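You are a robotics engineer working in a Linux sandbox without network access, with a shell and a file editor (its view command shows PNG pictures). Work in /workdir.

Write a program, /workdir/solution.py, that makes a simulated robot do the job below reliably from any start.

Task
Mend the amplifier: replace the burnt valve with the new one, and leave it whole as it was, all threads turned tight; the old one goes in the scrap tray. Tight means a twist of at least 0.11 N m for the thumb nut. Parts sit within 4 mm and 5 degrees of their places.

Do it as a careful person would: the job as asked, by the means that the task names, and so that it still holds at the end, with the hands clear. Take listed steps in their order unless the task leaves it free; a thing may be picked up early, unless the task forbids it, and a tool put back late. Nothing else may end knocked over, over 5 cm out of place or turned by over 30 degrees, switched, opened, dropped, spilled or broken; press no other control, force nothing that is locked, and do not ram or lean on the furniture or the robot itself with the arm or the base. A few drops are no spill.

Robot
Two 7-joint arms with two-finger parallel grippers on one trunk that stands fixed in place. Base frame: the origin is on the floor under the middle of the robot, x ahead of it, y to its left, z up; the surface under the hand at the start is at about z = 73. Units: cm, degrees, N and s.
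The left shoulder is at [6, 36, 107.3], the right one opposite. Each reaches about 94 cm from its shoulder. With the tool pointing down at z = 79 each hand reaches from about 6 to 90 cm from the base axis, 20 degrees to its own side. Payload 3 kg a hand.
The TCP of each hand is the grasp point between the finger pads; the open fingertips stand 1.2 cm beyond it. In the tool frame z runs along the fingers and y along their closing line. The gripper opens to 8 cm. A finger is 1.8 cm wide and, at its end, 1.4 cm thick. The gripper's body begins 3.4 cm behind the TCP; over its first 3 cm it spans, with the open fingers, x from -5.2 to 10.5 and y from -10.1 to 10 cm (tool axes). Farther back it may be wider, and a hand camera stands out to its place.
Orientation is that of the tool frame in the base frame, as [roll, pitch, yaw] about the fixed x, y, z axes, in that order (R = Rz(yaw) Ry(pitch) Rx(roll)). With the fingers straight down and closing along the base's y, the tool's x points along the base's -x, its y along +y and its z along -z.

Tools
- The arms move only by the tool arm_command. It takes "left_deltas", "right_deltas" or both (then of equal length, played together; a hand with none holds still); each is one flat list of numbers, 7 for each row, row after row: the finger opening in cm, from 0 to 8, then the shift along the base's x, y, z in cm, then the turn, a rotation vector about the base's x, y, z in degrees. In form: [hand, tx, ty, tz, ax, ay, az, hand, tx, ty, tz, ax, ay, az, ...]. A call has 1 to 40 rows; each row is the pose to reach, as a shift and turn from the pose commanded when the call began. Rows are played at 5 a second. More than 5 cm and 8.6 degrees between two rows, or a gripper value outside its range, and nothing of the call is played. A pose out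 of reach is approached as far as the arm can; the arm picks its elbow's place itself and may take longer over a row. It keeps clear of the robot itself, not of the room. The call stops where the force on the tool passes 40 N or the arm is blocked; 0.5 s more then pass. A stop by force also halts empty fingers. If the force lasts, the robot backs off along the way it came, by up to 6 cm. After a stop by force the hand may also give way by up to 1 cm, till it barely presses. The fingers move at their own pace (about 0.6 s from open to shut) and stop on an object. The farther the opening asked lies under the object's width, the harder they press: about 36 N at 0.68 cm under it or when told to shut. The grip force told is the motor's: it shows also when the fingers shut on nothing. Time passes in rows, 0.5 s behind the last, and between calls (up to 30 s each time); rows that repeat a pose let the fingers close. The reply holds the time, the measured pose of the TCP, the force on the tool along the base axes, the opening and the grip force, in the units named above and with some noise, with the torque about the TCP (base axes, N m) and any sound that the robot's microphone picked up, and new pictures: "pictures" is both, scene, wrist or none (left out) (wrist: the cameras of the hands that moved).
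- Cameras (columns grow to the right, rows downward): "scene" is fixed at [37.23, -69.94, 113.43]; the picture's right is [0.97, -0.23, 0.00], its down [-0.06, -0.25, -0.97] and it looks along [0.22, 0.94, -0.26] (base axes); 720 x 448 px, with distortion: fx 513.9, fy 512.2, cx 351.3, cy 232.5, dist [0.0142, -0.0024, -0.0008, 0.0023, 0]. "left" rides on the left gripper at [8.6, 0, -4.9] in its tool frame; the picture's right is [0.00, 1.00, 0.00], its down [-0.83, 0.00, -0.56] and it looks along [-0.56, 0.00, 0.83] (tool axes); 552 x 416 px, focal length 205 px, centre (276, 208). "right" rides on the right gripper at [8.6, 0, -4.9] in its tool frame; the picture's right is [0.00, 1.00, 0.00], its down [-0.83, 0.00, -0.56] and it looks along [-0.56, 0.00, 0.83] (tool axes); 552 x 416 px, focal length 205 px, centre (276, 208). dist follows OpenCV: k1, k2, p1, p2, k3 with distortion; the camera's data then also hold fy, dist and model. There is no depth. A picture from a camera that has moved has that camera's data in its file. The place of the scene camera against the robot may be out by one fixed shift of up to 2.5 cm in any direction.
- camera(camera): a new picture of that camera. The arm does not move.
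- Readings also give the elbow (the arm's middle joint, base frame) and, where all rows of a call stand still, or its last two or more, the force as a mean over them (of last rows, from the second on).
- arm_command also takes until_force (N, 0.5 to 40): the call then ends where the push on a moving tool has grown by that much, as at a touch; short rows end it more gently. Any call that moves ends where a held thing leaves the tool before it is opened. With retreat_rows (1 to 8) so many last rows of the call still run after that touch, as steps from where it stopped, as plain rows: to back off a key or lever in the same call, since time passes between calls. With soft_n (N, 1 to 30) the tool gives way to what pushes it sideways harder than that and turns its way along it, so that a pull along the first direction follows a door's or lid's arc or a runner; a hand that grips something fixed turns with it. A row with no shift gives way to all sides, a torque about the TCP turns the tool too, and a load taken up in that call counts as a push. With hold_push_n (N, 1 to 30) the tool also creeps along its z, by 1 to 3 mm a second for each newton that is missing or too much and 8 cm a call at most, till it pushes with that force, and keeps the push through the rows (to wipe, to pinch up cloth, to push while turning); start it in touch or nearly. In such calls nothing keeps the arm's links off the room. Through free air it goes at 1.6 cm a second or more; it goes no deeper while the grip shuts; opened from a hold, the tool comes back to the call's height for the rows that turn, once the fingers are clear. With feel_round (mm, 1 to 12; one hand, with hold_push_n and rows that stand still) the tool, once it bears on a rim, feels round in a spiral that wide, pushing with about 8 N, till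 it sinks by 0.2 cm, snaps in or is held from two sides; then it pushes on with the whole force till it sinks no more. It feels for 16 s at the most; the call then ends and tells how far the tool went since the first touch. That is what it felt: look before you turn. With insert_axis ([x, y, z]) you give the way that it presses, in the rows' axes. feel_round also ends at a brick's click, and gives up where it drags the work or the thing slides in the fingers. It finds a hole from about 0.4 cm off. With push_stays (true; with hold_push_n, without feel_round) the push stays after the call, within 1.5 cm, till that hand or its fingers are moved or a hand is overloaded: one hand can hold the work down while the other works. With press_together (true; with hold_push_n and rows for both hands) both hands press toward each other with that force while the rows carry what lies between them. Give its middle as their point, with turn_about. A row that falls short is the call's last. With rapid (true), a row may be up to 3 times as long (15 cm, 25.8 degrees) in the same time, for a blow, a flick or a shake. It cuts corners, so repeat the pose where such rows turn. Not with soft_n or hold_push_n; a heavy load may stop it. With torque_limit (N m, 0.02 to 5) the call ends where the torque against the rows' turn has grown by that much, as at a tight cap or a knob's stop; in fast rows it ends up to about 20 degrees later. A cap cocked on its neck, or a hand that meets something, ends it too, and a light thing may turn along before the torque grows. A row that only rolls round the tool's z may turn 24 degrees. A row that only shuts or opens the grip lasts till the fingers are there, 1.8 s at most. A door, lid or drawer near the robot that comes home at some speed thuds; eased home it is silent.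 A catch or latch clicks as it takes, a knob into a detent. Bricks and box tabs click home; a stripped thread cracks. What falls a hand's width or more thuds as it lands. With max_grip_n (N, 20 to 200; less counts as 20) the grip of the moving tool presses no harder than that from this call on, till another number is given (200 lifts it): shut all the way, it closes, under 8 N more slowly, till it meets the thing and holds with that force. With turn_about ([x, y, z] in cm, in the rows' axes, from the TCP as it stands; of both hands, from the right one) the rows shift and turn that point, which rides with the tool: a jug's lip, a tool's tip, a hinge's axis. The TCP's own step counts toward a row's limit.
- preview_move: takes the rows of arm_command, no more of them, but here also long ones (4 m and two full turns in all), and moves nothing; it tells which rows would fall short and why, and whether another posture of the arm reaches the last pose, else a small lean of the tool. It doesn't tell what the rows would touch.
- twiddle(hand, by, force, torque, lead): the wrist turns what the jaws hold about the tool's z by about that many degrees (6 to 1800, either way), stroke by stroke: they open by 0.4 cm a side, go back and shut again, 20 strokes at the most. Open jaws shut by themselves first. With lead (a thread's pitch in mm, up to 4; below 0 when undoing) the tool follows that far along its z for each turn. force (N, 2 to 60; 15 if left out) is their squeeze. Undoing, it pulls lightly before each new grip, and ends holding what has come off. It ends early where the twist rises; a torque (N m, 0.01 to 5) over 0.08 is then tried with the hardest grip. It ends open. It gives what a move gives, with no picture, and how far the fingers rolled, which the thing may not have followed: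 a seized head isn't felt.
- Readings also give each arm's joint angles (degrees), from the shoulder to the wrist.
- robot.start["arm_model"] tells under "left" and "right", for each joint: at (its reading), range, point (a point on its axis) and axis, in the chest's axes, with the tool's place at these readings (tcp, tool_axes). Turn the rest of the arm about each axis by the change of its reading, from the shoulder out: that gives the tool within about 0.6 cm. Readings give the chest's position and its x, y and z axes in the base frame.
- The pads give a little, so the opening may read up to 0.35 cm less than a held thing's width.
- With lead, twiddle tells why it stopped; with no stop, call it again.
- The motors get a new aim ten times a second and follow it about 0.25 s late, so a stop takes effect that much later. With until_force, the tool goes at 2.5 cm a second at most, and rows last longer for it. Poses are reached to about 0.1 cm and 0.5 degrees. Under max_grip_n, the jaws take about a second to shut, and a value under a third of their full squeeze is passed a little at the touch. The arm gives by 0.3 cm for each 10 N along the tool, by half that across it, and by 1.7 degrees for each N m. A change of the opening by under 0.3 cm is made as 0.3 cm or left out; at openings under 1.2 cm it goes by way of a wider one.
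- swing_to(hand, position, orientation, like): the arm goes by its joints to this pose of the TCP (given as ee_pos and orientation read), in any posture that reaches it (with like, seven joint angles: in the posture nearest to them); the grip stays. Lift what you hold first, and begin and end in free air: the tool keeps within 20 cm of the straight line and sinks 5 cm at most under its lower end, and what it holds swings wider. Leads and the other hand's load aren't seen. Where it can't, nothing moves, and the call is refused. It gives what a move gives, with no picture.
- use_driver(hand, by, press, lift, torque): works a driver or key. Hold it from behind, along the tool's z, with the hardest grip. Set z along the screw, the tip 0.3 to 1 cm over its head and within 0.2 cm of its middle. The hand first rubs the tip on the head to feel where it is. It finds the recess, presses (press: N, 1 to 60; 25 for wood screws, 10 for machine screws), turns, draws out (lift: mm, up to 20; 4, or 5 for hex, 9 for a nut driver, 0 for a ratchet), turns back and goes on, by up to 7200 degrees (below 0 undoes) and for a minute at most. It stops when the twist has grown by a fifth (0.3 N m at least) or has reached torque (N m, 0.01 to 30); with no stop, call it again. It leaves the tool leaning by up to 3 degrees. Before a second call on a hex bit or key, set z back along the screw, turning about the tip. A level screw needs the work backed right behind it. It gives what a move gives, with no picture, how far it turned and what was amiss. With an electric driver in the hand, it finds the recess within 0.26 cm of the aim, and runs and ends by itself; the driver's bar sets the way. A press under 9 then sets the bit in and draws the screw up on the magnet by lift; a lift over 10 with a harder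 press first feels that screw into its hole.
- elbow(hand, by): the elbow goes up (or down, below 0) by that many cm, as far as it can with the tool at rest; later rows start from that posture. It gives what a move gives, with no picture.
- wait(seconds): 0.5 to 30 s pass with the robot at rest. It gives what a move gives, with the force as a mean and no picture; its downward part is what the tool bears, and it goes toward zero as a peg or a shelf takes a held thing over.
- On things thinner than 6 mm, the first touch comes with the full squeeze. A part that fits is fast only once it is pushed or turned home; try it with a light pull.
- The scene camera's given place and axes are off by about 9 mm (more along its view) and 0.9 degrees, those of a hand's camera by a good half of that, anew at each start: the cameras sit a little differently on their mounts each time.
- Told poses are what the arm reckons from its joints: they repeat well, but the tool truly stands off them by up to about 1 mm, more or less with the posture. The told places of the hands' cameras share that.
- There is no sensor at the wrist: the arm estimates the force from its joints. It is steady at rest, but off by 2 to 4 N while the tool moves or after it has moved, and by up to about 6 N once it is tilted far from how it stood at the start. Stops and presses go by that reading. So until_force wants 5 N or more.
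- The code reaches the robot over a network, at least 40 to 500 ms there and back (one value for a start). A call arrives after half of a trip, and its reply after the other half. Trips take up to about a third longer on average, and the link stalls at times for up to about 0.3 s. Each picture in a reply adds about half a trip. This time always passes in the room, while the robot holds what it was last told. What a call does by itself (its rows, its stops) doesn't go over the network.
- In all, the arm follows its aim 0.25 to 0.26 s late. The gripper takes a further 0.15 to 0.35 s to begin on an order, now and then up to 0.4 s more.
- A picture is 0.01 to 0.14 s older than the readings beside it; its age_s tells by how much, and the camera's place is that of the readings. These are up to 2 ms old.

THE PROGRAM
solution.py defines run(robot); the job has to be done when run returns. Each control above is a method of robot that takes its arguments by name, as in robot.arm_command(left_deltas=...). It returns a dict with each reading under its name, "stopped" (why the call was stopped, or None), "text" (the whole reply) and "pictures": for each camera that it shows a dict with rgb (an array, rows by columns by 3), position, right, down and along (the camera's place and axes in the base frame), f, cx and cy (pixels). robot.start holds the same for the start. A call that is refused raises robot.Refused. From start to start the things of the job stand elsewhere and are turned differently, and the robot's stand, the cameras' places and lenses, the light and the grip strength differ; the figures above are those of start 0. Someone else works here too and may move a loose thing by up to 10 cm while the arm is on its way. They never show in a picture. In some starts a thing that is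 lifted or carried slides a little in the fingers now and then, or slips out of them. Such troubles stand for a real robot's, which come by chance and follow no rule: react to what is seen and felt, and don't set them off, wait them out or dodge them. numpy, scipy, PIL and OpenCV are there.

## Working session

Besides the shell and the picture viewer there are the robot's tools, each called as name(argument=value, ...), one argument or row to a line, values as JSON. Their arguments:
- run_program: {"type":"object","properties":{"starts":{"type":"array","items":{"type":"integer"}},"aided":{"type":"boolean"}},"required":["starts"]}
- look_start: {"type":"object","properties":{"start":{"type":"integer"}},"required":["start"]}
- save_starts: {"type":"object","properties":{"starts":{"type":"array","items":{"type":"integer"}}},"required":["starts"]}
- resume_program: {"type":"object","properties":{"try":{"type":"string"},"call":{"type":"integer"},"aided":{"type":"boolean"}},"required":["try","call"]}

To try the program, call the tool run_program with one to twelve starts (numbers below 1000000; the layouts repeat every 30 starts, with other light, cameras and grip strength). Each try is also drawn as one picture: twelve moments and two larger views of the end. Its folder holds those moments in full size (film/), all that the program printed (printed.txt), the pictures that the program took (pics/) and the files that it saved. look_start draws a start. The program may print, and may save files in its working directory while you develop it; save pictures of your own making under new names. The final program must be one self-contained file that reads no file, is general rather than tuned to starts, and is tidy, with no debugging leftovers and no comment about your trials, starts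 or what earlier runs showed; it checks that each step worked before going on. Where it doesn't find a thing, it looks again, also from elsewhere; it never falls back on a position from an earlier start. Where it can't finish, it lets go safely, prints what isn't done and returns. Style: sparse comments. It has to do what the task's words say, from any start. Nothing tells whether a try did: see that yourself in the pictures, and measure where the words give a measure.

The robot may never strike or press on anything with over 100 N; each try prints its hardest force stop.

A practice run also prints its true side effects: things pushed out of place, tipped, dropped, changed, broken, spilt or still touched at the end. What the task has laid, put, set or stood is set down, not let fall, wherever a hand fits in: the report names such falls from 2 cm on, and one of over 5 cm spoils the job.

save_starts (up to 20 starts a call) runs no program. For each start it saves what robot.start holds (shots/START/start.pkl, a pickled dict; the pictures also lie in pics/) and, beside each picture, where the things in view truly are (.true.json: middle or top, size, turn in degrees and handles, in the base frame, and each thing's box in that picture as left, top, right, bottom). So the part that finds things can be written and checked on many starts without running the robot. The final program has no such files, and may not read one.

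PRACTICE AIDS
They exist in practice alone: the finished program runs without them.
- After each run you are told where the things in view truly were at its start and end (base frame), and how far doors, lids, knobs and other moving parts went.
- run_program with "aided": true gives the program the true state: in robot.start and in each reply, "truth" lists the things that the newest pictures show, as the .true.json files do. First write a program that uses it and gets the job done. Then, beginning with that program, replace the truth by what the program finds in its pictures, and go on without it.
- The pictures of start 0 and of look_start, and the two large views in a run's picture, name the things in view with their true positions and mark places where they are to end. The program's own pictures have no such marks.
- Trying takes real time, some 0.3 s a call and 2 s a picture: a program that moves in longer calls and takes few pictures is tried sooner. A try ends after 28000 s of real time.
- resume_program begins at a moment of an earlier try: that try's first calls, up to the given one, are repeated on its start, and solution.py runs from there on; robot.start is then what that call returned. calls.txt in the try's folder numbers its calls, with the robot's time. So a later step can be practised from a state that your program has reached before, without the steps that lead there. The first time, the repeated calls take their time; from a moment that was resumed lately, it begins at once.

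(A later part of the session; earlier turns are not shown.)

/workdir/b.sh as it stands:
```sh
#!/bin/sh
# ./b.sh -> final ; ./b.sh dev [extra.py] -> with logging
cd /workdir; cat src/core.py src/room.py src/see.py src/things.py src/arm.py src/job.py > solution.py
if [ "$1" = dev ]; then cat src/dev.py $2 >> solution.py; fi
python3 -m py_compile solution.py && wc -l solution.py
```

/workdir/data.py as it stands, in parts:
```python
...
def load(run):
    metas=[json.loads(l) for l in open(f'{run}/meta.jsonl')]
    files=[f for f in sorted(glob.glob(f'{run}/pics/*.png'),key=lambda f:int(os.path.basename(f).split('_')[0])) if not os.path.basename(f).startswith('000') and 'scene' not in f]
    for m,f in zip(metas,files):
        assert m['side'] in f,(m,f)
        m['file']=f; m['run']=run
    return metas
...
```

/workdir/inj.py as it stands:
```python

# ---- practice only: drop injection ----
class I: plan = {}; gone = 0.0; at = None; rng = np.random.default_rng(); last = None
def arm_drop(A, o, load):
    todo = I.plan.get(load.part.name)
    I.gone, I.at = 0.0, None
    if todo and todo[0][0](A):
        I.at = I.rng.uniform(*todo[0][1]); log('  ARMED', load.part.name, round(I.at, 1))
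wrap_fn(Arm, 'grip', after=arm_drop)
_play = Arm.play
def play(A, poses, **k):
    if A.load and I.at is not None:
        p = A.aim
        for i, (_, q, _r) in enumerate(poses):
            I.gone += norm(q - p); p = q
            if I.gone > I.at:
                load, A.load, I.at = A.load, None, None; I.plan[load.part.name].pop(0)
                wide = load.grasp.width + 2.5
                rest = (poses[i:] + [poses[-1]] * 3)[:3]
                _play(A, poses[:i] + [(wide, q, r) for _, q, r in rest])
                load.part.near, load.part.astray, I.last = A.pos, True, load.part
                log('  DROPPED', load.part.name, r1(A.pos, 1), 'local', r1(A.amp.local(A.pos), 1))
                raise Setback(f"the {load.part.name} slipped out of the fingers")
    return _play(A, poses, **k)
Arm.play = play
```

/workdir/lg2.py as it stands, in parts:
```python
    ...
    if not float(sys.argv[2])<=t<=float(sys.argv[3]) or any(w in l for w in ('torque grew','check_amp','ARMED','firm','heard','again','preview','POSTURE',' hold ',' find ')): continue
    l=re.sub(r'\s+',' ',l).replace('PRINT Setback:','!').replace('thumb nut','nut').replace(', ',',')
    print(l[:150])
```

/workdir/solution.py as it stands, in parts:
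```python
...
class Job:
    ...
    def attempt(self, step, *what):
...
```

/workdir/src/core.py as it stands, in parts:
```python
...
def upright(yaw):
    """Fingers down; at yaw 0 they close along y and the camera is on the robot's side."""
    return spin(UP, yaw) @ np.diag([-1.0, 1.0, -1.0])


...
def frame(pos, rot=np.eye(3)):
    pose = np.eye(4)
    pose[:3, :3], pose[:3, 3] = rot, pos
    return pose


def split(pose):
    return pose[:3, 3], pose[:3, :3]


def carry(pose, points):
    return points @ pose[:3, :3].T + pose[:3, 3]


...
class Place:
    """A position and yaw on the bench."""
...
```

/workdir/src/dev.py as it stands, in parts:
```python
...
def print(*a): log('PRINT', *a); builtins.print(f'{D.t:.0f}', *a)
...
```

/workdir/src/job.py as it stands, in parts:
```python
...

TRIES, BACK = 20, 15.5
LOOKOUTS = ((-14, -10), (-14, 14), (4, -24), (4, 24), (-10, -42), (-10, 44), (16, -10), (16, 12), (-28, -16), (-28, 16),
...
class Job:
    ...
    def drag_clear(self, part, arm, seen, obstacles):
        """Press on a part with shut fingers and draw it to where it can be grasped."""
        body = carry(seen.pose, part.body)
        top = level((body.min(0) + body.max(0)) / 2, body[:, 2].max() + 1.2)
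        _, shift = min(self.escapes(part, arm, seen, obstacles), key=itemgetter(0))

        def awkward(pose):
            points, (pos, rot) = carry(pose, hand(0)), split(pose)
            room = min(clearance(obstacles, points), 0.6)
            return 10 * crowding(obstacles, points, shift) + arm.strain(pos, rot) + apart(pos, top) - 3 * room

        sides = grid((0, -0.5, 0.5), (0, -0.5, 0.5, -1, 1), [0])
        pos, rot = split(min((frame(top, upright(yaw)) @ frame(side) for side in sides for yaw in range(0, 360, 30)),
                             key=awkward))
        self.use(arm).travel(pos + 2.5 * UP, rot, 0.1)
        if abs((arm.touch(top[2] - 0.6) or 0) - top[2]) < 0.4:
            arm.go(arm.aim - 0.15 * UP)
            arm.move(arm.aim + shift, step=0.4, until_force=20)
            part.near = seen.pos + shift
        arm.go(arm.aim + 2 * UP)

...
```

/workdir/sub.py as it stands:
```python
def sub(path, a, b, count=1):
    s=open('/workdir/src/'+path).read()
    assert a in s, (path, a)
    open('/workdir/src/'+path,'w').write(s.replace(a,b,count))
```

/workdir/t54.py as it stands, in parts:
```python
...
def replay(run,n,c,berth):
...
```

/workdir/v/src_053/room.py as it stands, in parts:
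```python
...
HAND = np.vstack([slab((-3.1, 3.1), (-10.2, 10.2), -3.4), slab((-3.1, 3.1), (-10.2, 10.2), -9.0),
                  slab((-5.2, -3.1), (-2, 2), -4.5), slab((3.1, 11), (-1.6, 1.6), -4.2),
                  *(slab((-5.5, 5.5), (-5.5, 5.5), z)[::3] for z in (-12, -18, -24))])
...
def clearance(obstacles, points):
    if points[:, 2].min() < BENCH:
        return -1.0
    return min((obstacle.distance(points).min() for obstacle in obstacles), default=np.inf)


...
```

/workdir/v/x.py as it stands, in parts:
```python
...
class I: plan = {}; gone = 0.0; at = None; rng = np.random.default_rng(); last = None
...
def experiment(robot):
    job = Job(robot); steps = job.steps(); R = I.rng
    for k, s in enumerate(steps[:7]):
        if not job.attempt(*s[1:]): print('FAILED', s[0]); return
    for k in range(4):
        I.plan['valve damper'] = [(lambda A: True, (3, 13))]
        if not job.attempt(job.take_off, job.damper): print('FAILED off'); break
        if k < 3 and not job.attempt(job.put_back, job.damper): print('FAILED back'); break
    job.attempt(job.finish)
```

```bash
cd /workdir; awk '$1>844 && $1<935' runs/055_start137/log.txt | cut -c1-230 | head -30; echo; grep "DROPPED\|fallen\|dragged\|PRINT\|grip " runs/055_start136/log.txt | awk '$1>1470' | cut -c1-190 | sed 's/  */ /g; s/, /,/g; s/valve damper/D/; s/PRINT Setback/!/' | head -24
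```

```text
   845 c379    ['heard: thud']
   845 c379   DROPPED valve damper [61.2, 19.3, 92.4] local [-2.4, 5.3, 92.4]
   845 c379 PRINT Setback: the valve damper slipped out of the fingers
   865 c389   #75 anyhow [58.7, 30.7, 75.6] 0.72
   884 c395   #78 anyhow [58.8, 30.4, 75.2] 0.75
   884 c395   #78 fallen left ? [58.84, 30.42, 75.22] yaw -165.5 share 0.75 | err [-0.06, 0.62] z 75.0 yaw 16.0 tilt 90 up [-0.25, 0.97, -0.09] x [-0.97, -0.25, -0.04]
   895 c397    stop left [58.97, 29.57, 86.06] the force on the tool passed its limit at 66 N (the readings are from 
   895 c397 PRINT Setback: the left hand did not get where it was sent
   918 c407   #81 anyhow [58.9, 30.4, 75.2] 0.75
   918 c407   #81 fallen left ? [58.87, 30.42, 75.2] yaw -165.5 share 0.75 | err [-0.03, 0.62] z 75.0 yaw 16.0 tilt 90 up [-0.24, 0.97, -0.08] x [-0.97, -0.25, -0.06]
   932 c409    stop left [58.94, 29.42, 86.35] the force on the tool passed its limit at 61 N (the readings are from 
   932 c409 PRINT Setback: the left hand did not get where it was sent

 1473 c731 grip left D 3.95 30.7 [58.63,12.42,87.91] handy
 1476 c733 DROPPED D [58.6,12.4,92.4] local [0.0,-1.6,92.4]
 1476 c733 !: the D slipped out of the fingers
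 1511 c746 #133 fallen left ? [59.15,12.32,88.08] yaw -91.5 share 0.96 | err [0.25,0.02] z 87.4 yaw -91.0 tilt 17 up [0.31,-0.02,0.95] x [-0.03,-1.0,-0.01]
 1511 c746 !: the D lay where no hand could grasp it
 1533 c755 #136 fallen left ? [58.63,12.36,86.54] yaw -91.3 share 0.96 | err [-0.27,0.06] z 87.4 yaw -91.0 tilt 17 up [-0.32,-0.0,-0.95] x [-0.02,-1.0,0.01]
 1533 c755 !: the D lay where no hand could grasp it
 1557 c764 #139 fallen left ? [59.16,12.36,88.06] yaw -91.2 share 0.97 | err [0.26,0.06] z 87.4 yaw -91.0 tilt 17 up [0.34,-0.01,0.94] x [-0.02,-1.0,-0.0]
 1557 c764 !: the D lay where no hand could grasp it
 1580 c773 #142 fallen left ? [59.18,12.39,88.02] yaw -91.1 share 0.97 | err [0.28,0.09] z 87.4 yaw -91.0 tilt 17 up [0.36,0.0,0.93] x [-0.02,-1.0,0.01]
 1580 c773 !: the D lay where no hand could grasp it
 1604 c782 #145 fallen left ? [59.08,12.4,88.01] yaw -91.1 share 0.97 | err [0.18,0.1] z 87.4 yaw -91.0 tilt 17 up [0.27,0.0,0.96] x [-0.02,-1.0,0.01]
 1623 c793 grip left D 3.96 31.2 [59.02,10.41,88.22] ([2.0,0.0,15.2],'z',[-0.28,-0.0,-0.96],'turn',16)
```

```bash
cd /workdir; python3 - <<'E'
from sub import sub
sub('job.py','''        pos, rot = split(min((frame(top, upright(yaw)) @ frame(side) for side in sides for yaw in range(0, 360, 30)),
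                             key=awkward))
''','''        poses = [frame(top, upright(yaw)) @ frame(side) for side in sides for yaw in range(0, 360, 15)]
        poses = [pose for pose in poses if clearance(obstacles, carry(pose, HAND)) > 0]
        if not poses:
            return
        pos, rot = split(min(poses, key=awkward))
''')
E
python3 - <<'E'
import time
from t54 import *
t=time.time()
replay('055_start137',78,(58,30,74),Place([62.6,43],-90)); print(time.time()-t)
E
cat e17.py; cat inj.py e17.py > v/x.py; ./b.sh dev v/x.py; python3 -c "import solution"
```

```text
055_start137 78 [58.84 30.41 75.19] 0.75 [-0.25  0.97 -0.08] False
    the valve damper lay where no hand could grasp it
5.446470260620117
def experiment(robot):
    job = Job(robot)
    job.attempt(job.calibrate, job.left); job.attempt(job.calibrate, job.right)
    for nut in (job.nuts[3], job.nuts[0]):
        I.plan['thumb nut'] = [(lambda A: True, (6, 45))]
        job.attempt(job.take_off, nut)
        I.plan['thumb nut'] = [(lambda A: A.load.grasp.handy, (12, 40))] * 2
        job.attempt(job.screw_on, nut)
    job.attempt(job.finish)
2004 solution.py
```

```bash
cd /workdir; cat > e21.py <<'E'
def experiment(robot):
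    job = Job(robot)
    job.attempt(job.calibrate, job.left); job.attempt(job.calibrate, job.right)
    for nut in job.nuts[::-1]:
        I.plan['thumb nut'] = [(lambda A: True, (2.5, 17))]
        if not job.attempt(job.take_off, nut): print('FAILED off'); break
    else:
      for nut in job.nuts:
        I.plan['thumb nut'] = [(lambda A: A.load.grasp.handy, (4, 22))] * (I.rng.random() < 0.6)
        if not job.attempt(job.screw_on, nut): print('FAILED on'); break
    job.attempt(job.finish)
E
cat inj.py e21.py > v/x.py; ./b.sh dev v/x.py; python3 -c "import solution"; sed -i 's/^TRIES, BACK = 20/TRIES, BACK = 12/' solution.py
```

```text
2006 solution.py
```

run_program(
  starts=[47,73,132,58,139,140,141,142],
  aided=true,
)

```text
start 47: the program ran to its end; ended at 1529 s after 769 calls; force stops 0; side effects: none; picture: runs/056_start47/film.png
truly, at the start (base frame, cm): valve cage middle [63.6, 14.0, 85.5], turned -90.0 degrees; valve middle [63.6, 15.2, 83.3], turned -90.0 degrees; valve middle [50.4, 18.6, 74.5], turned -149.0 degrees; thumb nut middle [60.8, 22.8, 89.5], turned -90.0 degrees; thumb nut middle [66.4, 22.8, 89.5], turned -90.0 degrees; thumb nut middle [60.8, 5.2, 89.5], turned -90.0 degrees; thumb nut middle [66.4, 5.2, 89.5], turned -90.0 degrees; burnt valve middle [63.6, 9.4, 83.3], turned -90.0 degrees; scrap top [73.3, -9.0, 73.4], turned -90.0 degrees; covered pickup middle [61.8, -22.3, 74.2], turned -94.0 degrees; open-coil pickup middle [61.8, -29.5, 74.2], turned -87.0 degrees; valve holder middle [60.3, -7.5, 73.9], turned -90.0 degrees; tailpiece middle [76.3, -23.0, 73.7], turned -93.0 degrees; scrap tray middle [73.3, -9.0, 74.6], turned -90.0 degrees; guitar bridge middle [75.8, -29.5, 73.6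], turned -86.0 degrees
truly, at the end (base frame, cm): valve damper middle [63.7, 12.3, 87.3], turned -90.0 degrees; valve cage middle [63.6, 14.0, 85.5], turned -90.0 degrees; valve middle [63.6, 15.2, 83.3], turned -90.0 degrees; valve middle [50.4, 18.6, 74.5], turned -149.0 degrees; thumb nut middle [60.8, 22.8, 89.5], turned -6.0 degrees; thumb nut middle [66.4, 22.8, 89.5], turned -80.0 degrees; thumb nut middle [63.1, -1.0, 73.6], turned -83.0 degrees; thumb nut middle [66.2, -2.0, 73.6], turned -90.0 degrees; burnt valve middle [63.6, 9.4, 83.3], turned -90.0 degrees; scrap top [73.3, -9.0, 73.4], turned -90.0 degrees; saddle box middle [57.1, 60.0, 73.8], turned -94.0 degrees; open-coil pickup middle [61.8, -29.5, 74.2], turned -87.0 degrees; jack box middle [64.7, 59.8, 73.9], turned -87.0 degrees; guitar body middle [70.7, -58.0, 77.0], turned -90.0 degrees; pick tin middle [57.3, 69.5, 73.8], turned -85.0 degrees; covered pickup middle [61.8, -22.3, 74.2], turned -94.0 degrees
truly, parts that move: brown parts box right back ear turns from 90 (shut) to 0 (open) degrees: 0 at the start, 0 to 0 on the way, 0 at the end; brown parts box right lid wing turns from 90 (shut) to 0 (open) degrees: 0 at the start, 0 to 0 on the way, 0 at the end; brown parts box right side turns from 90 (shut) to 0 (open) degrees: 0 at the start, 0 to 0 on the way, 0 at the end; brown parts box right front ear turns from 90 (shut) to 0 (open) degrees: -0 at the start, -0 to -0 on the way, -0 at the end; brown parts box back wall turns from 90 (shut) to 0 (open) degrees: -0 at the start, -0 to -0 on the way, -0 at the end
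128 Setback: the thumb nut slipped out of the fingers
223 Setback: the thumb nut slipped out of the fingers
323 Setback: the thumb nut slipped out of the fingers
422 Setback: the thumb nut slipped out of the fingers
498 Setback: the thumb nut is no longer where it was seen
538 Setback: the thumb nut slipped out of the fingers
822 Setback: the right hand did not get where it was sent
966 Setback: what looked like a thumb nut is not one, or has moved
1018 Setback: what looked like a thumb nut is not one, or has moved
1126 Setback: the thumb nut lay where no hand could grasp it
1189 Setback: the right hand did not get where it was sent
1240 Setback: what looked like a thumb nut is not one, or has moved
1345 Setback: the thumb nut is not to be found
1380 Setback: the right hand did not get where it was sent
1418 Setback: the thumb nut lay where no hand could grasp it
1448 Setback: the thumb nut lay where no hand could grasp it
1478 Setback: the thumb nut lay where no hand could grasp it
1509 Setback: the thumb nut lay where no hand could grasp it
1509 FAILED on

start 73: the program ran to its end; ended at 1676 s after 867 calls; force stops 0; side effects: none; picture: runs/056_start73/film.png
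truly, at the start (base frame, cm): valve cage middle [58.6, 9.0, 85.5], turned -90.0 degrees; valve middle [58.6, 10.2, 83.3], turned -90.0 degrees; valve middle [44.3, 12.4, 74.5], turned -150.0 degrees; thumb nut middle [55.8, 17.8, 89.5], turned -90.0 degrees; thumb nut middle [61.4, 17.8, 89.5], turned -90.0 degrees; thumb nut middle [55.8, 0.2, 89.5], turned -90.0 degrees; thumb nut middle [61.4, 0.2, 89.5], turned -90.0 degrees; burnt valve middle [58.6, 4.4, 83.3], turned -90.0 degrees; scrap top [68.3, -14.0, 73.4], turned -90.0 degrees; valve amp middle [61.2, 9.0, 81.4], turned -90.0 degrees; valve holder middle [55.3, -12.5, 73.9], turned -90.0 degrees; covered pickup middle [56.8, -27.3, 74.2], turned -94.0 degrees; scrap tray middle [68.3, -14.0, 74.6], turned -90.0 degrees; open-coil pickup middle [56.8, -34.5, 74.2], turned -87.0 degrees; tailpiece middle [71.3, -28.0, 73.7], turned -93.0 degrees; saddle box middle [52.1, 55.0, 73.8], turned -94.0 degrees
truly, at the end (base frame, cm): valve cage middle [58.6, 9.0, 85.5], turned -90.0 degrees; valve middle [44.3, 12.4, 74.5], turned -150.0 degrees; thumb nut middle [55.8, 17.8, 89.5], turned 10.0 degrees; thumb nut middle [61.4, 17.8, 89.5], turned -87.0 degrees; thumb nut middle [61.4, 0.2, 89.5], turned 37.0 degrees; burnt valve middle [58.6, 4.4, 83.3], turned -90.0 degrees; scrap top [68.3, -14.0, 73.4], turned -90.0 degrees; open-coil pickup middle [56.8, -34.5, 74.2], turned -87.0 degrees; covered pickup middle [56.8, -27.3, 74.2], turned -94.0 degrees; guitar body middle [65.7, -63.0, 77.0], turned -90.0 degrees; guitar bridge middle [70.8, -34.5, 73.6], turned -86.0 degrees
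truly, parts that move: brown parts box right side turns from 90 (shut) to 0 (open) degrees: 0 at the start, 0 to 0 on the way, 0 at the end
127 Setback: the thumb nut slipped out of the fingers
221 Setback: the thumb nut slipped out of the fingers
319 Setback: the thumb nut slipped out of the fingers
468 Setback: the thumb nut slipped out of the fingers
515 Setback: the thumb nut slipped out of the fingers
987 Setback: the thumb nut slipped out of the fingers
1024 Setback: the thumb nut slipped out of the fingers
1058 Setback: the thumb nut slipped out of the fingers
1095 Setback: what looked like a thumb nut is not one, or has moved
1319 Setback: what looked like a thumb nut is not one, or has moved
1370 Setback: the thumb nut slipped out of the fingers
1514 Setback: a thumb nut has slid in the fingers

start 132: the program ran to its end; ended at 1581 s after 775 calls; force stops 1, the hardest at 40 N; side effects: none; picture: runs/056_start132/film.png
truly, at the start (base frame, cm): valve cage middle [58.6, 9.0, 85.5], turned -90.0 degrees; valve middle [58.6, 10.2, 83.3], turned -90.0 degrees; valve middle [42.4, 9.7, 74.5], turned -147.0 degrees; thumb nut middle [55.8, 17.8, 89.5], turned -90.0 degrees; thumb nut middle [61.4, 17.8, 89.5], turned -90.0 degrees; thumb nut middle [55.8, 0.2, 89.5], turned -90.0 degrees; thumb nut middle [61.4, 0.2, 89.5], turned -90.0 degrees; burnt valve middle [58.6, 4.4, 83.3], turned -90.0 degrees; scrap top [68.3, -14.0, 73.4], turned -90.0 degrees; valve holder middle [55.3, -12.5, 73.9], turned -90.0 degrees; covered pickup middle [56.8, -27.3, 74.2], turned -94.0 degrees; scrap tray middle [68.3, -14.0, 74.6], turned -90.0 degrees; open-coil pickup middle [56.8, -34.5, 74.2], turned -87.0 degrees; valve amp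 middle [61.1, 9.0, 81.4], turned -90.0 degrees; tailpiece middle [71.3, -28.0, 73.7], turned -93.0 degrees; guitar bridge middle [70.8, -34.5, 73.6], turned -86.0 degrees
truly, at the end (base frame, cm): valve cage middle [58.6, 9.0, 85.5], turned -90.0 degrees; valve middle [58.6, 10.2, 83.3], turned -90.0 degrees; valve middle [42.4, 9.7, 74.5], turned -147.0 degrees; thumb nut middle [55.8, 17.8, 89.5], turned -141.0 degrees; thumb nut middle [61.4, 17.8, 89.5], turned -173.0 degrees; thumb nut middle [55.8, 0.2, 89.5], turned 125.0 degrees; thumb nut middle [61.4, 0.2, 89.5], turned -76.0 degrees; burnt valve middle [58.6, 4.4, 83.3], turned -90.0 degrees; scrap top [68.3, -14.0, 73.4], turned -90.0 degrees; saddle box middle [52.1, 55.0, 73.8], turned -94.0 degrees; open-coil pickup middle [56.8, -34.5, 74.2], turned -87.0 degrees; jack box middle [59.7, 54.8, 73.9], turned -87.0 degrees; pick tin middle [52.3, 64.5, 73.8], turned -85.0 degrees; covered pickup middle [56.8, -27.3, 74.2], turned -94.0 degrees; guitar body middle [65.7, -63.0, 77.0], turned -90.0 degrees; pin box middle [59.9, 64.2, 73.8], turned -96.0 degrees
truly, parts that move: brown parts box right side turns from 90 (shut) to 0 (open) degrees: 0 at the start, 0 to 0 on the way, 0 at the end; brown parts box right back ear turns from 90 (shut) to 0 (open) degrees: 0 at the start, 0 to 0 on the way, 0 at the end
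132 Setback: the thumb nut slipped out of the fingers
231 Setback: the thumb nut slipped out of the fingers
332 Setback: the thumb nut slipped out of the fingers
432 Setback: the thumb nut slipped out of the fingers
660 Setback: the thumb nut slipped out of the fingers
989 Setback: the thumb nut lay where no hand could grasp it
1040 Setback: the thumb nut slipped out of the fingers
1076 Setback: the fingers met something on their way in
1115 Setback: the fingers met something on their way in
1164 Setback: the thumb nut lay where no hand could grasp it
1300 Setback: the thumb nut is no longer where it was seen

start 58: the program ran to its end; ended at 1507 s after 650 calls; force stops 0; side effects: none; picture: runs/056_start58/film.png
truly, at the start (base frame, cm): valve cage middle [58.6, 9.0, 85.5], turned -90.0 degrees; valve middle [58.6, 10.2, 83.3], turned -90.0 degrees; valve middle [42.2, -9.2, 74.5], turned 144.0 degrees; thumb nut middle [55.8, 17.8, 89.5], turned -90.0 degrees; thumb nut middle [61.4, 17.8, 89.5], turned -90.0 degrees; thumb nut middle [55.8, 0.2, 89.5], turned -90.0 degrees; thumb nut middle [61.4, 0.2, 89.5], turned -90.0 degrees; burnt valve middle [58.6, 4.4, 83.3], turned -90.0 degrees; scrap top [68.3, -14.0, 73.4], turned -90.0 degrees; valve amp middle [61.1, 9.0, 81.4], turned -90.0 degrees; scrap tray middle [68.3, -14.0, 74.6], turned -90.0 degrees; valve holder middle [55.3, -12.5, 73.9], turned -90.0 degrees; covered pickup middle [56.8, -27.3, 74.2], turned -94.0 degrees
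truly, at the end (base frame, cm): valve cage middle [58.6, 9.0, 85.5], turned -90.0 degrees; valve middle [58.6, 10.2, 83.3], turned -90.0 degrees; valve middle [42.2, -9.2, 74.6], turned 143.0 degrees; thumb nut middle [55.8, 17.8, 89.5], turned -105.0 degrees; thumb nut middle [61.4, 17.8, 89.5], turned -110.0 degrees; thumb nut middle [55.8, 0.2, 89.5], turned 115.0 degrees; thumb nut middle [61.4, 0.2, 89.5], turned -57.0 degrees; burnt valve middle [58.6, 4.4, 83.3], turned -90.0 degrees; scrap top [68.5, -14.0, 73.4], turned -90.0 degrees; saddle box middle [52.1, 55.0, 73.8], turned -94.0 degrees; open-coil pickup middle [56.8, -34.5, 74.2], turned -87.0 degrees; jack box middle [59.7, 54.8, 73.9], turned -87.0 degrees; pick tin middle [52.3, 64.5, 73.8], turned -85.0 degrees; covered pickup middle [56.8, -27.3, 74.2], turned -94.0 degrees; guitar body middle [65.7, -63.0, 77.0], turned -90.0 degrees; pin box middle [59.9, 64.2, 73.8], turned -96.0 degrees
truly, parts that move: brown parts box right side turns from 90 (shut) to 0 (open) degrees: 0 at the start, 0 to 0 on the way, 0 at the end
140 Setback: the thumb nut slipped out of the fingers
248 Setback: the thumb nut slipped out of the fingers
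366 Setback: the thumb nut slipped out of the fingers
481 Setback: the thumb nut slipped out of the fingers
1020 Setback: the fingers met something on their way in
1062 Setback: the fingers met something on their way in
1112 Setback: the thumb nut lay where no hand could grasp it
1221 Setback: the thumb nut slipped out of the fingers

start 139: the program ran to its end; ended at 1453 s after 697 calls; force stops 1, the hardest at 40 N; side effects: none; picture: runs/056_start139/film.png
truly, at the start (base frame, cm): valve cage middle [58.6, -1.0, 85.5], turned -90.0 degrees; valve middle [58.6, 0.2, 83.3], turned -90.0 degrees; valve middle [66.2, -23.6, 74.5], turned 61.0 degrees; thumb nut middle [55.8, 7.8, 89.5], turned -90.0 degrees; thumb nut middle [61.4, 7.8, 89.5], turned -90.0 degrees; thumb nut middle [55.8, -9.8, 89.5], turned -90.0 degrees; thumb nut middle [61.4, -9.8, 89.5], turned -90.0 degrees; burnt valve middle [58.6, -5.6, 83.3], turned -90.0 degrees; scrap top [46.2, -11.8, 73.4], turned 89.0 degrees; scrap tray middle [46.2, -11.8, 74.6], turned 89.0 degrees; valve amp middle [61.2, -1.0, 81.4], turned -90.0 degrees; valve holder middle [61.1, -27.3, 73.9], turned -109.0 degrees; covered pickup middle [56.8, -37.3, 74.2], turned -94.0 degrees; open-coil pickup middle [56.8, -44.5, 74.2], turned -87.0 degrees; saddle box middle [52.1, 45.0, 73.8], turned -94.0 degrees; jack box middle [59.7, 44.8, 73.9], turned -87.0 degrees
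truly, at the end (base frame, cm): valve cage middle [58.6, -1.0, 85.5], turned -90.0 degrees; valve middle [58.6, 0.2, 83.3], turned -90.0 degrees; valve middle [66.7, -22.9, 74.6], turned 57.0 degrees; thumb nut middle [55.8, 7.8, 89.5], turned -104.0 degrees; thumb nut middle [61.4, 7.8, 89.5], turned -61.0 degrees; thumb nut middle [55.8, -9.8, 89.5], turned -159.0 degrees; thumb nut middle [61.4, -9.8, 89.5], turned 170.0 degrees; burnt valve middle [58.6, -5.6, 83.3], turned -90.0 degrees; scrap top [46.2, -11.8, 73.4], turned 89.0 degrees; saddle box middle [52.1, 45.0, 73.8], turned -94.0 degrees; open-coil pickup middle [56.8, -44.5, 74.2], turned -87.0 degrees; pick tin middle [52.3, 54.5, 73.8], turned -85.0 degrees; covered pickup middle [56.8, -37.3, 74.2], turned -94.0 degrees; jack box middle [59.7, 44.8, 73.9], turned -87.0 degrees; pin box middle [59.9, 54.2, 73.8], turned -96.0 degrees; brown parts box right side middle [44.9, 63.9, 73.1], turned to 0.0 degrees (shut 90.0, open 0.0)
truly, parts that move: brown parts box right side turns from 90 (shut) to 0 (open) degrees: 0 at the start, 0 to 0 on the way, 0 at the end; brown parts box right back ear turns from 90 (shut) to 0 (open) degrees: 0 at the start, 0 to 0 on the way, 0 at the end
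126 Setback: the thumb nut slipped out of the fingers
221 Setback: the thumb nut slipped out of the fingers
328 Setback: the thumb nut slipped out of the fingers
430 Setback: the thumb nut slipped out of the fingers
477 Setback: the thumb nut lay where no hand could grasp it
690 Setback: the thumb nut slipped out of the fingers

start 140: the program ran to its end; ended at 1058 s after 516 calls; force stops 0; side effects: va nut0 is still touched; picture: runs/056_start140/film.png
truly, at the start (base frame, cm): valve cage middle [58.6, 9.0, 85.5], turned -90.0 degrees; valve middle [58.6, 10.2, 83.3], turned -90.0 degrees; valve middle [48.0, 1.8, 74.5], turned 129.0 degrees; thumb nut middle [55.8, 17.8, 89.5], turned -90.0 degrees; thumb nut middle [61.4, 17.8, 89.5], turned -90.0 degrees; thumb nut middle [55.8, 0.2, 89.5], turned -90.0 degrees; thumb nut middle [61.4, 0.2, 89.5], turned -90.0 degrees; burnt valve middle [58.6, 4.4, 83.3], turned -90.0 degrees; scrap top [68.3, -14.0, 73.4], turned -90.0 degrees; valve holder middle [55.3, -12.5, 73.9], turned -90.0 degrees; scrap tray middle [68.3, -14.0, 74.6], turned -90.0 degrees; covered pickup middle [56.8, -27.3, 74.2], turned -94.0 degrees; valve amp middle [61.2, 9.0, 81.4], turned -90.0 degrees; open-coil pickup middle [56.8, -34.5, 74.2], turned -87.0 degrees; leaflet middle [85.5, 21.6, 86.3], turned -85.0 degrees; tailpiece middle [71.3, -28.0, 73.7], turned -93.0 degrees
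truly, at the end (base frame, cm): valve cage middle [58.6, 9.0, 85.5], turned -90.0 degrees; valve middle [58.6, 10.2, 83.3], turned -90.0 degrees; valve middle [48.0, 1.8, 74.5], turned 129.0 degrees; thumb nut middle [53.1, 29.8, 94.8], turned -23.0 degrees; thumb nut middle [57.2, -3.2, 79.4], turned -85.0 degrees; thumb nut middle [61.5, -6.2, 73.6], turned -87.0 degrees; burnt valve middle [58.6, 4.4, 83.3], turned -90.0 degrees; scrap top [68.3, -14.0, 73.4], turned -90.0 degrees; valve amp middle [61.1, 9.0, 81.4], turned -90.0 degrees; leaflet middle [85.5, 21.6, 86.3], turned -85.0 degrees; open-coil pickup middle [56.8, -34.5, 74.2], turned -87.0 degrees; covered pickup middle [56.8, -27.3, 74.2], turned -94.0 degrees; guitar body middle [65.7, -63.0, 77.0], turned -90.0 degrees; guitar bridge middle [70.8, -34.5, 73.6], turned -86.0 degrees
127 Setback: the thumb nut slipped out of the fingers
220 Setback: the thumb nut slipped out of the fingers
244 Setback: the right hand did not get where it was sent
374 Setback: the thumb nut slipped out of the fingers
476 Setback: the thumb nut slipped out of the fingers
696 Setback: the thumb nut lay where no hand could grasp it
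742 Setback: the thumb nut lay where no hand could grasp it
765 Setback: the thumb nut lay where no hand could grasp it
799 Setback: the thumb nut lay where no hand could grasp it
837 Setback: the thumb nut lay where no hand could grasp it
874 Setback: the thumb nut lay where no hand could grasp it
947 Setback: the left hand did not get where it was sent
953 Setback: the left hand did not get where it was sent
959 Setback: the left hand did not get where it was sent
966 Setback: the left hand did not get where it was sent
972 Setback: the left hand did not get where it was sent
978 Setback: the left hand did not get where it was sent
978 FAILED on
981 Setback: it found no way there; nothing moved
988 Setback: the left hand did not get where it was sent
995 Setback: the left hand did not get where it was sent
1002 Setback: the left hand did not get where it was sent
1009 Setback: the left hand did not get where it was sent
1016 Setback: the left hand did not get where it was sent
1023 Setback: the left hand did not get where it was sent
1030 Setback: the left hand did not get where it was sent
1037 Setback: the left hand did not get where it was sent
1043 Setback: the left hand did not get where it was sent
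1052 Setback: the left hand did not get where it was sent
1058 Setback: the left hand did not get where it was sent

start 141: the program ran to its end; ended at 1724 s after 910 calls; force stops 0; side effects: none; picture: runs/056_start141/film.png
truly, at the start (base frame, cm): valve cage middle [63.6, 9.0, 85.5], turned -90.0 degrees; valve middle [63.6, 10.2, 83.3], turned -90.0 degrees; valve middle [53.8, -20.4, 74.6], turned 176.0 degrees; thumb nut middle [60.8, 17.8, 89.5], turned -90.0 degrees; thumb nut middle [66.4, 17.8, 89.5], turned -90.0 degrees; thumb nut middle [60.8, 0.2, 89.5], turned -90.0 degrees; thumb nut middle [66.4, 0.2, 89.5], turned -90.0 degrees; burnt valve middle [63.6, 4.4, 83.3], turned -90.0 degrees; scrap top [73.3, -14.0, 73.4], turned -90.0 degrees; valve holder middle [60.3, -12.5, 73.9], turned -90.0 degrees; saddle box middle [57.1, 55.0, 73.8], turned -94.0 degrees; jack box middle [64.7, 54.8, 73.9], turned -87.0 degrees; covered pickup middle [61.8, -27.3, 74.2], turned -94.0 degrees; valve amp middle [66.2, 9.0, 81.4], turned -90.0 degrees; scrap tray middle [73.3, -14.0, 74.6], turned -90.0 degrees; open-coil pickup middle [61.8, -34.5, 74.2], turned -87.0 degrees
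truly, at the end (base frame, cm): valve cage middle [63.6, 9.0, 85.5], turned -90.0 degrees; valve middle [53.8, -20.4, 74.6], turned 176.0 degrees; thumb nut middle [66.4, 17.8, 89.5], turned -60.0 degrees; thumb nut middle [60.8, 17.8, 89.5], turned 160.0 degrees; thumb nut middle [60.8, 0.2, 89.5], turned -8.0 degrees; thumb nut middle [66.4, 0.2, 89.5], turned -91.0 degrees; burnt valve middle [63.6, 4.4, 83.3], turned -90.0 degrees; scrap top [75.0, -14.1, 73.4], turned -93.0 degrees; open-coil pickup middle [61.8, -34.5, 74.2], turned -87.0 degrees; jack box middle [64.7, 54.8, 73.9], turned -87.0 degrees; covered pickup middle [61.8, -27.3, 74.2], turned -94.0 degrees; pin box middle [64.9, 64.2, 73.8], turned -96.0 degrees; guitar body middle [70.7, -63.0, 77.0], turned -90.0 degrees
truly, parts that move: brown parts box right lid wing turns from 90 (shut) to 0 (open) degrees: 0 at the start, 0 to 0 on the way, 0 at the end; brown parts box right back ear turns from 90 (shut) to 0 (open) degrees: 0 at the start, 0 to 0 on the way, 0 at the end; brown parts box right front ear turns from 90 (shut) to 0 (open) degrees: -0 at the start, -0 to -0 on the way, -0 at the end; brown parts box right side turns from 90 (shut) to 0 (open) degrees: 0 at the start, 0 to 0 on the way, 0 at the end
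126 Setback: the thumb nut slipped out of the fingers
222 Setback: the thumb nut slipped out of the fingers
323 Setback: the thumb nut slipped out of the fingers
423 Setback: the thumb nut slipped out of the fingers
463 Setback: the thumb nut slipped out of the fingers
769 Setback: the thumb nut slipped out of the fingers
1170 Setback: the thumb nut slipped out of the fingers
1207 Setback: what looked like a thumb nut is not one, or has moved
1247 Setback: what looked like a thumb nut is not one, or has moved
1466 Setback: the fingers met something on their way in
1497 Setback: the fingers met something on their way in
1539 Setback: the thumb nut lay where no hand could grasp it
1580 Setback: the thumb nut slipped out of the fingers

start 142: the program ran to its end; ended at 1312 s after 639 calls; force stops 0; side effects: none; picture: runs/056_start142/film.png
truly, at the start (base frame, cm): valve cage middle [58.6, 19.0, 85.5], turned -90.0 degrees; valve middle [58.6, 20.2, 83.3], turned -90.0 degrees; valve middle [41.8, 10.4, 74.5], turned 153.0 degrees; thumb nut middle [55.8, 27.8, 89.5], turned -90.0 degrees; thumb nut middle [61.4, 27.8, 89.5], turned -90.0 degrees; thumb nut middle [55.8, 10.2, 89.5], turned -90.0 degrees; thumb nut middle [61.4, 10.2, 89.5], turned -90.0 degrees; burnt valve middle [58.6, 14.4, 83.3], turned -90.0 degrees; scrap top [68.3, -4.0, 73.4], turned -90.0 degrees
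truly, at the end (base frame, cm): valve cage middle [58.5, 19.0, 85.5], turned -90.0 degrees; valve middle [41.8, 10.4, 74.5], turned 153.0 degrees; thumb nut middle [55.7, 27.8, 89.5], turned -167.0 degrees; thumb nut middle [61.3, 27.8, 89.5], turned 15.0 degrees; scrap top [69.6, -4.1, 73.4], turned -94.0 degrees; guitar body middle [65.7, -53.0, 77.0], turned -90.0 degrees; saddle box middle [52.1, 65.0, 73.8], turned -94.0 degrees; open-coil pickup middle [56.8, -24.5, 74.2], turned -87.0 degrees; jack box middle [59.7, 64.8, 73.9], turned -87.0 degrees; valve amp middle [61.1, 19.0, 81.4], turned -90.0 degrees
truly, parts that move: brown parts box right back ear turns from 90 (shut) to 0 (open) degrees: 0 at the start, 0 to 0 on the way, 0 at the end
127 Setback: the thumb nut slipped out of the fingers
220 Setback: the thumb nut slipped out of the fingers
317 Setback: the thumb nut slipped out of the fingers
425 Setback: the thumb nut slipped out of the fingers
510 Setback: the thumb nut slipped out of the fingers
719 Setback: the thumb nut slipped out of the fingers
946 Setback: the thumb nut slipped out of the fingers
1104 Setback: the fingers met something on their way in
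1143 Setback: the thumb nut slipped out of the fingers
1189 Setback: a thumb nut did not find its stud
1195 Setback: the thumb nut slipped out of the fingers
1206 Setback: a thumb nut is on its stud after all
```

```bash
cd /workdir && ls && wc -l src/*.py
```

```text
__pycache__
b.sh
base.py
crop.py
data.py
e.py
e1.py
e10.py
e11.py
e12.py
e13.py
e14.py
e15.py
e16.py
e17.py
e18.py
e19.py
e2.py
e20.py
e21.py
e3.py
e4.py
e5.py
e6.py
e7.py
e8.py
e9.py
e9h.py
ev.py
inj.py
lg.py
lg2.py
log.txt
meta.jsonl
mk.sh
mont.py
p1.py
p2.py
p3.py
p4.py
pics
rs.py
runs
shots
solution.py
src
start0
sub.py
t1.py
t10.py
t11.py
t12.py
t13.py
t14.py
t15.py
t16.py
t17.py
t18.py
t19.py
t2.py
t20.py
t21.py
t22.py
t23.py
t24.py
t25.py
t26.py
t27.py
t28.py
t29.py
t3.py
t30.py
t31.py
t32.py
t33.py
t34.py
t35.py
t36.py
t37.py
t38.py
t39.py
t4.py
t40.py
t41.py
t42.py
t43.py
t44.py
t45.py
t46.py
t47.py
t48.py
t49.py
t5.py
t50.py
t51.py
t52.py
t53.py
t54.py
t6.py
t7.py
t8.py
t9.py
tbl.py
tbl2.py
v
x1.py
   205 src/aided.py
   224 src/arm.py
   118 src/core.py
   137 src/dev.py
   789 src/job.py
    65 src/room.py
   206 src/see.py
   431 src/things.py
  2175 total
```

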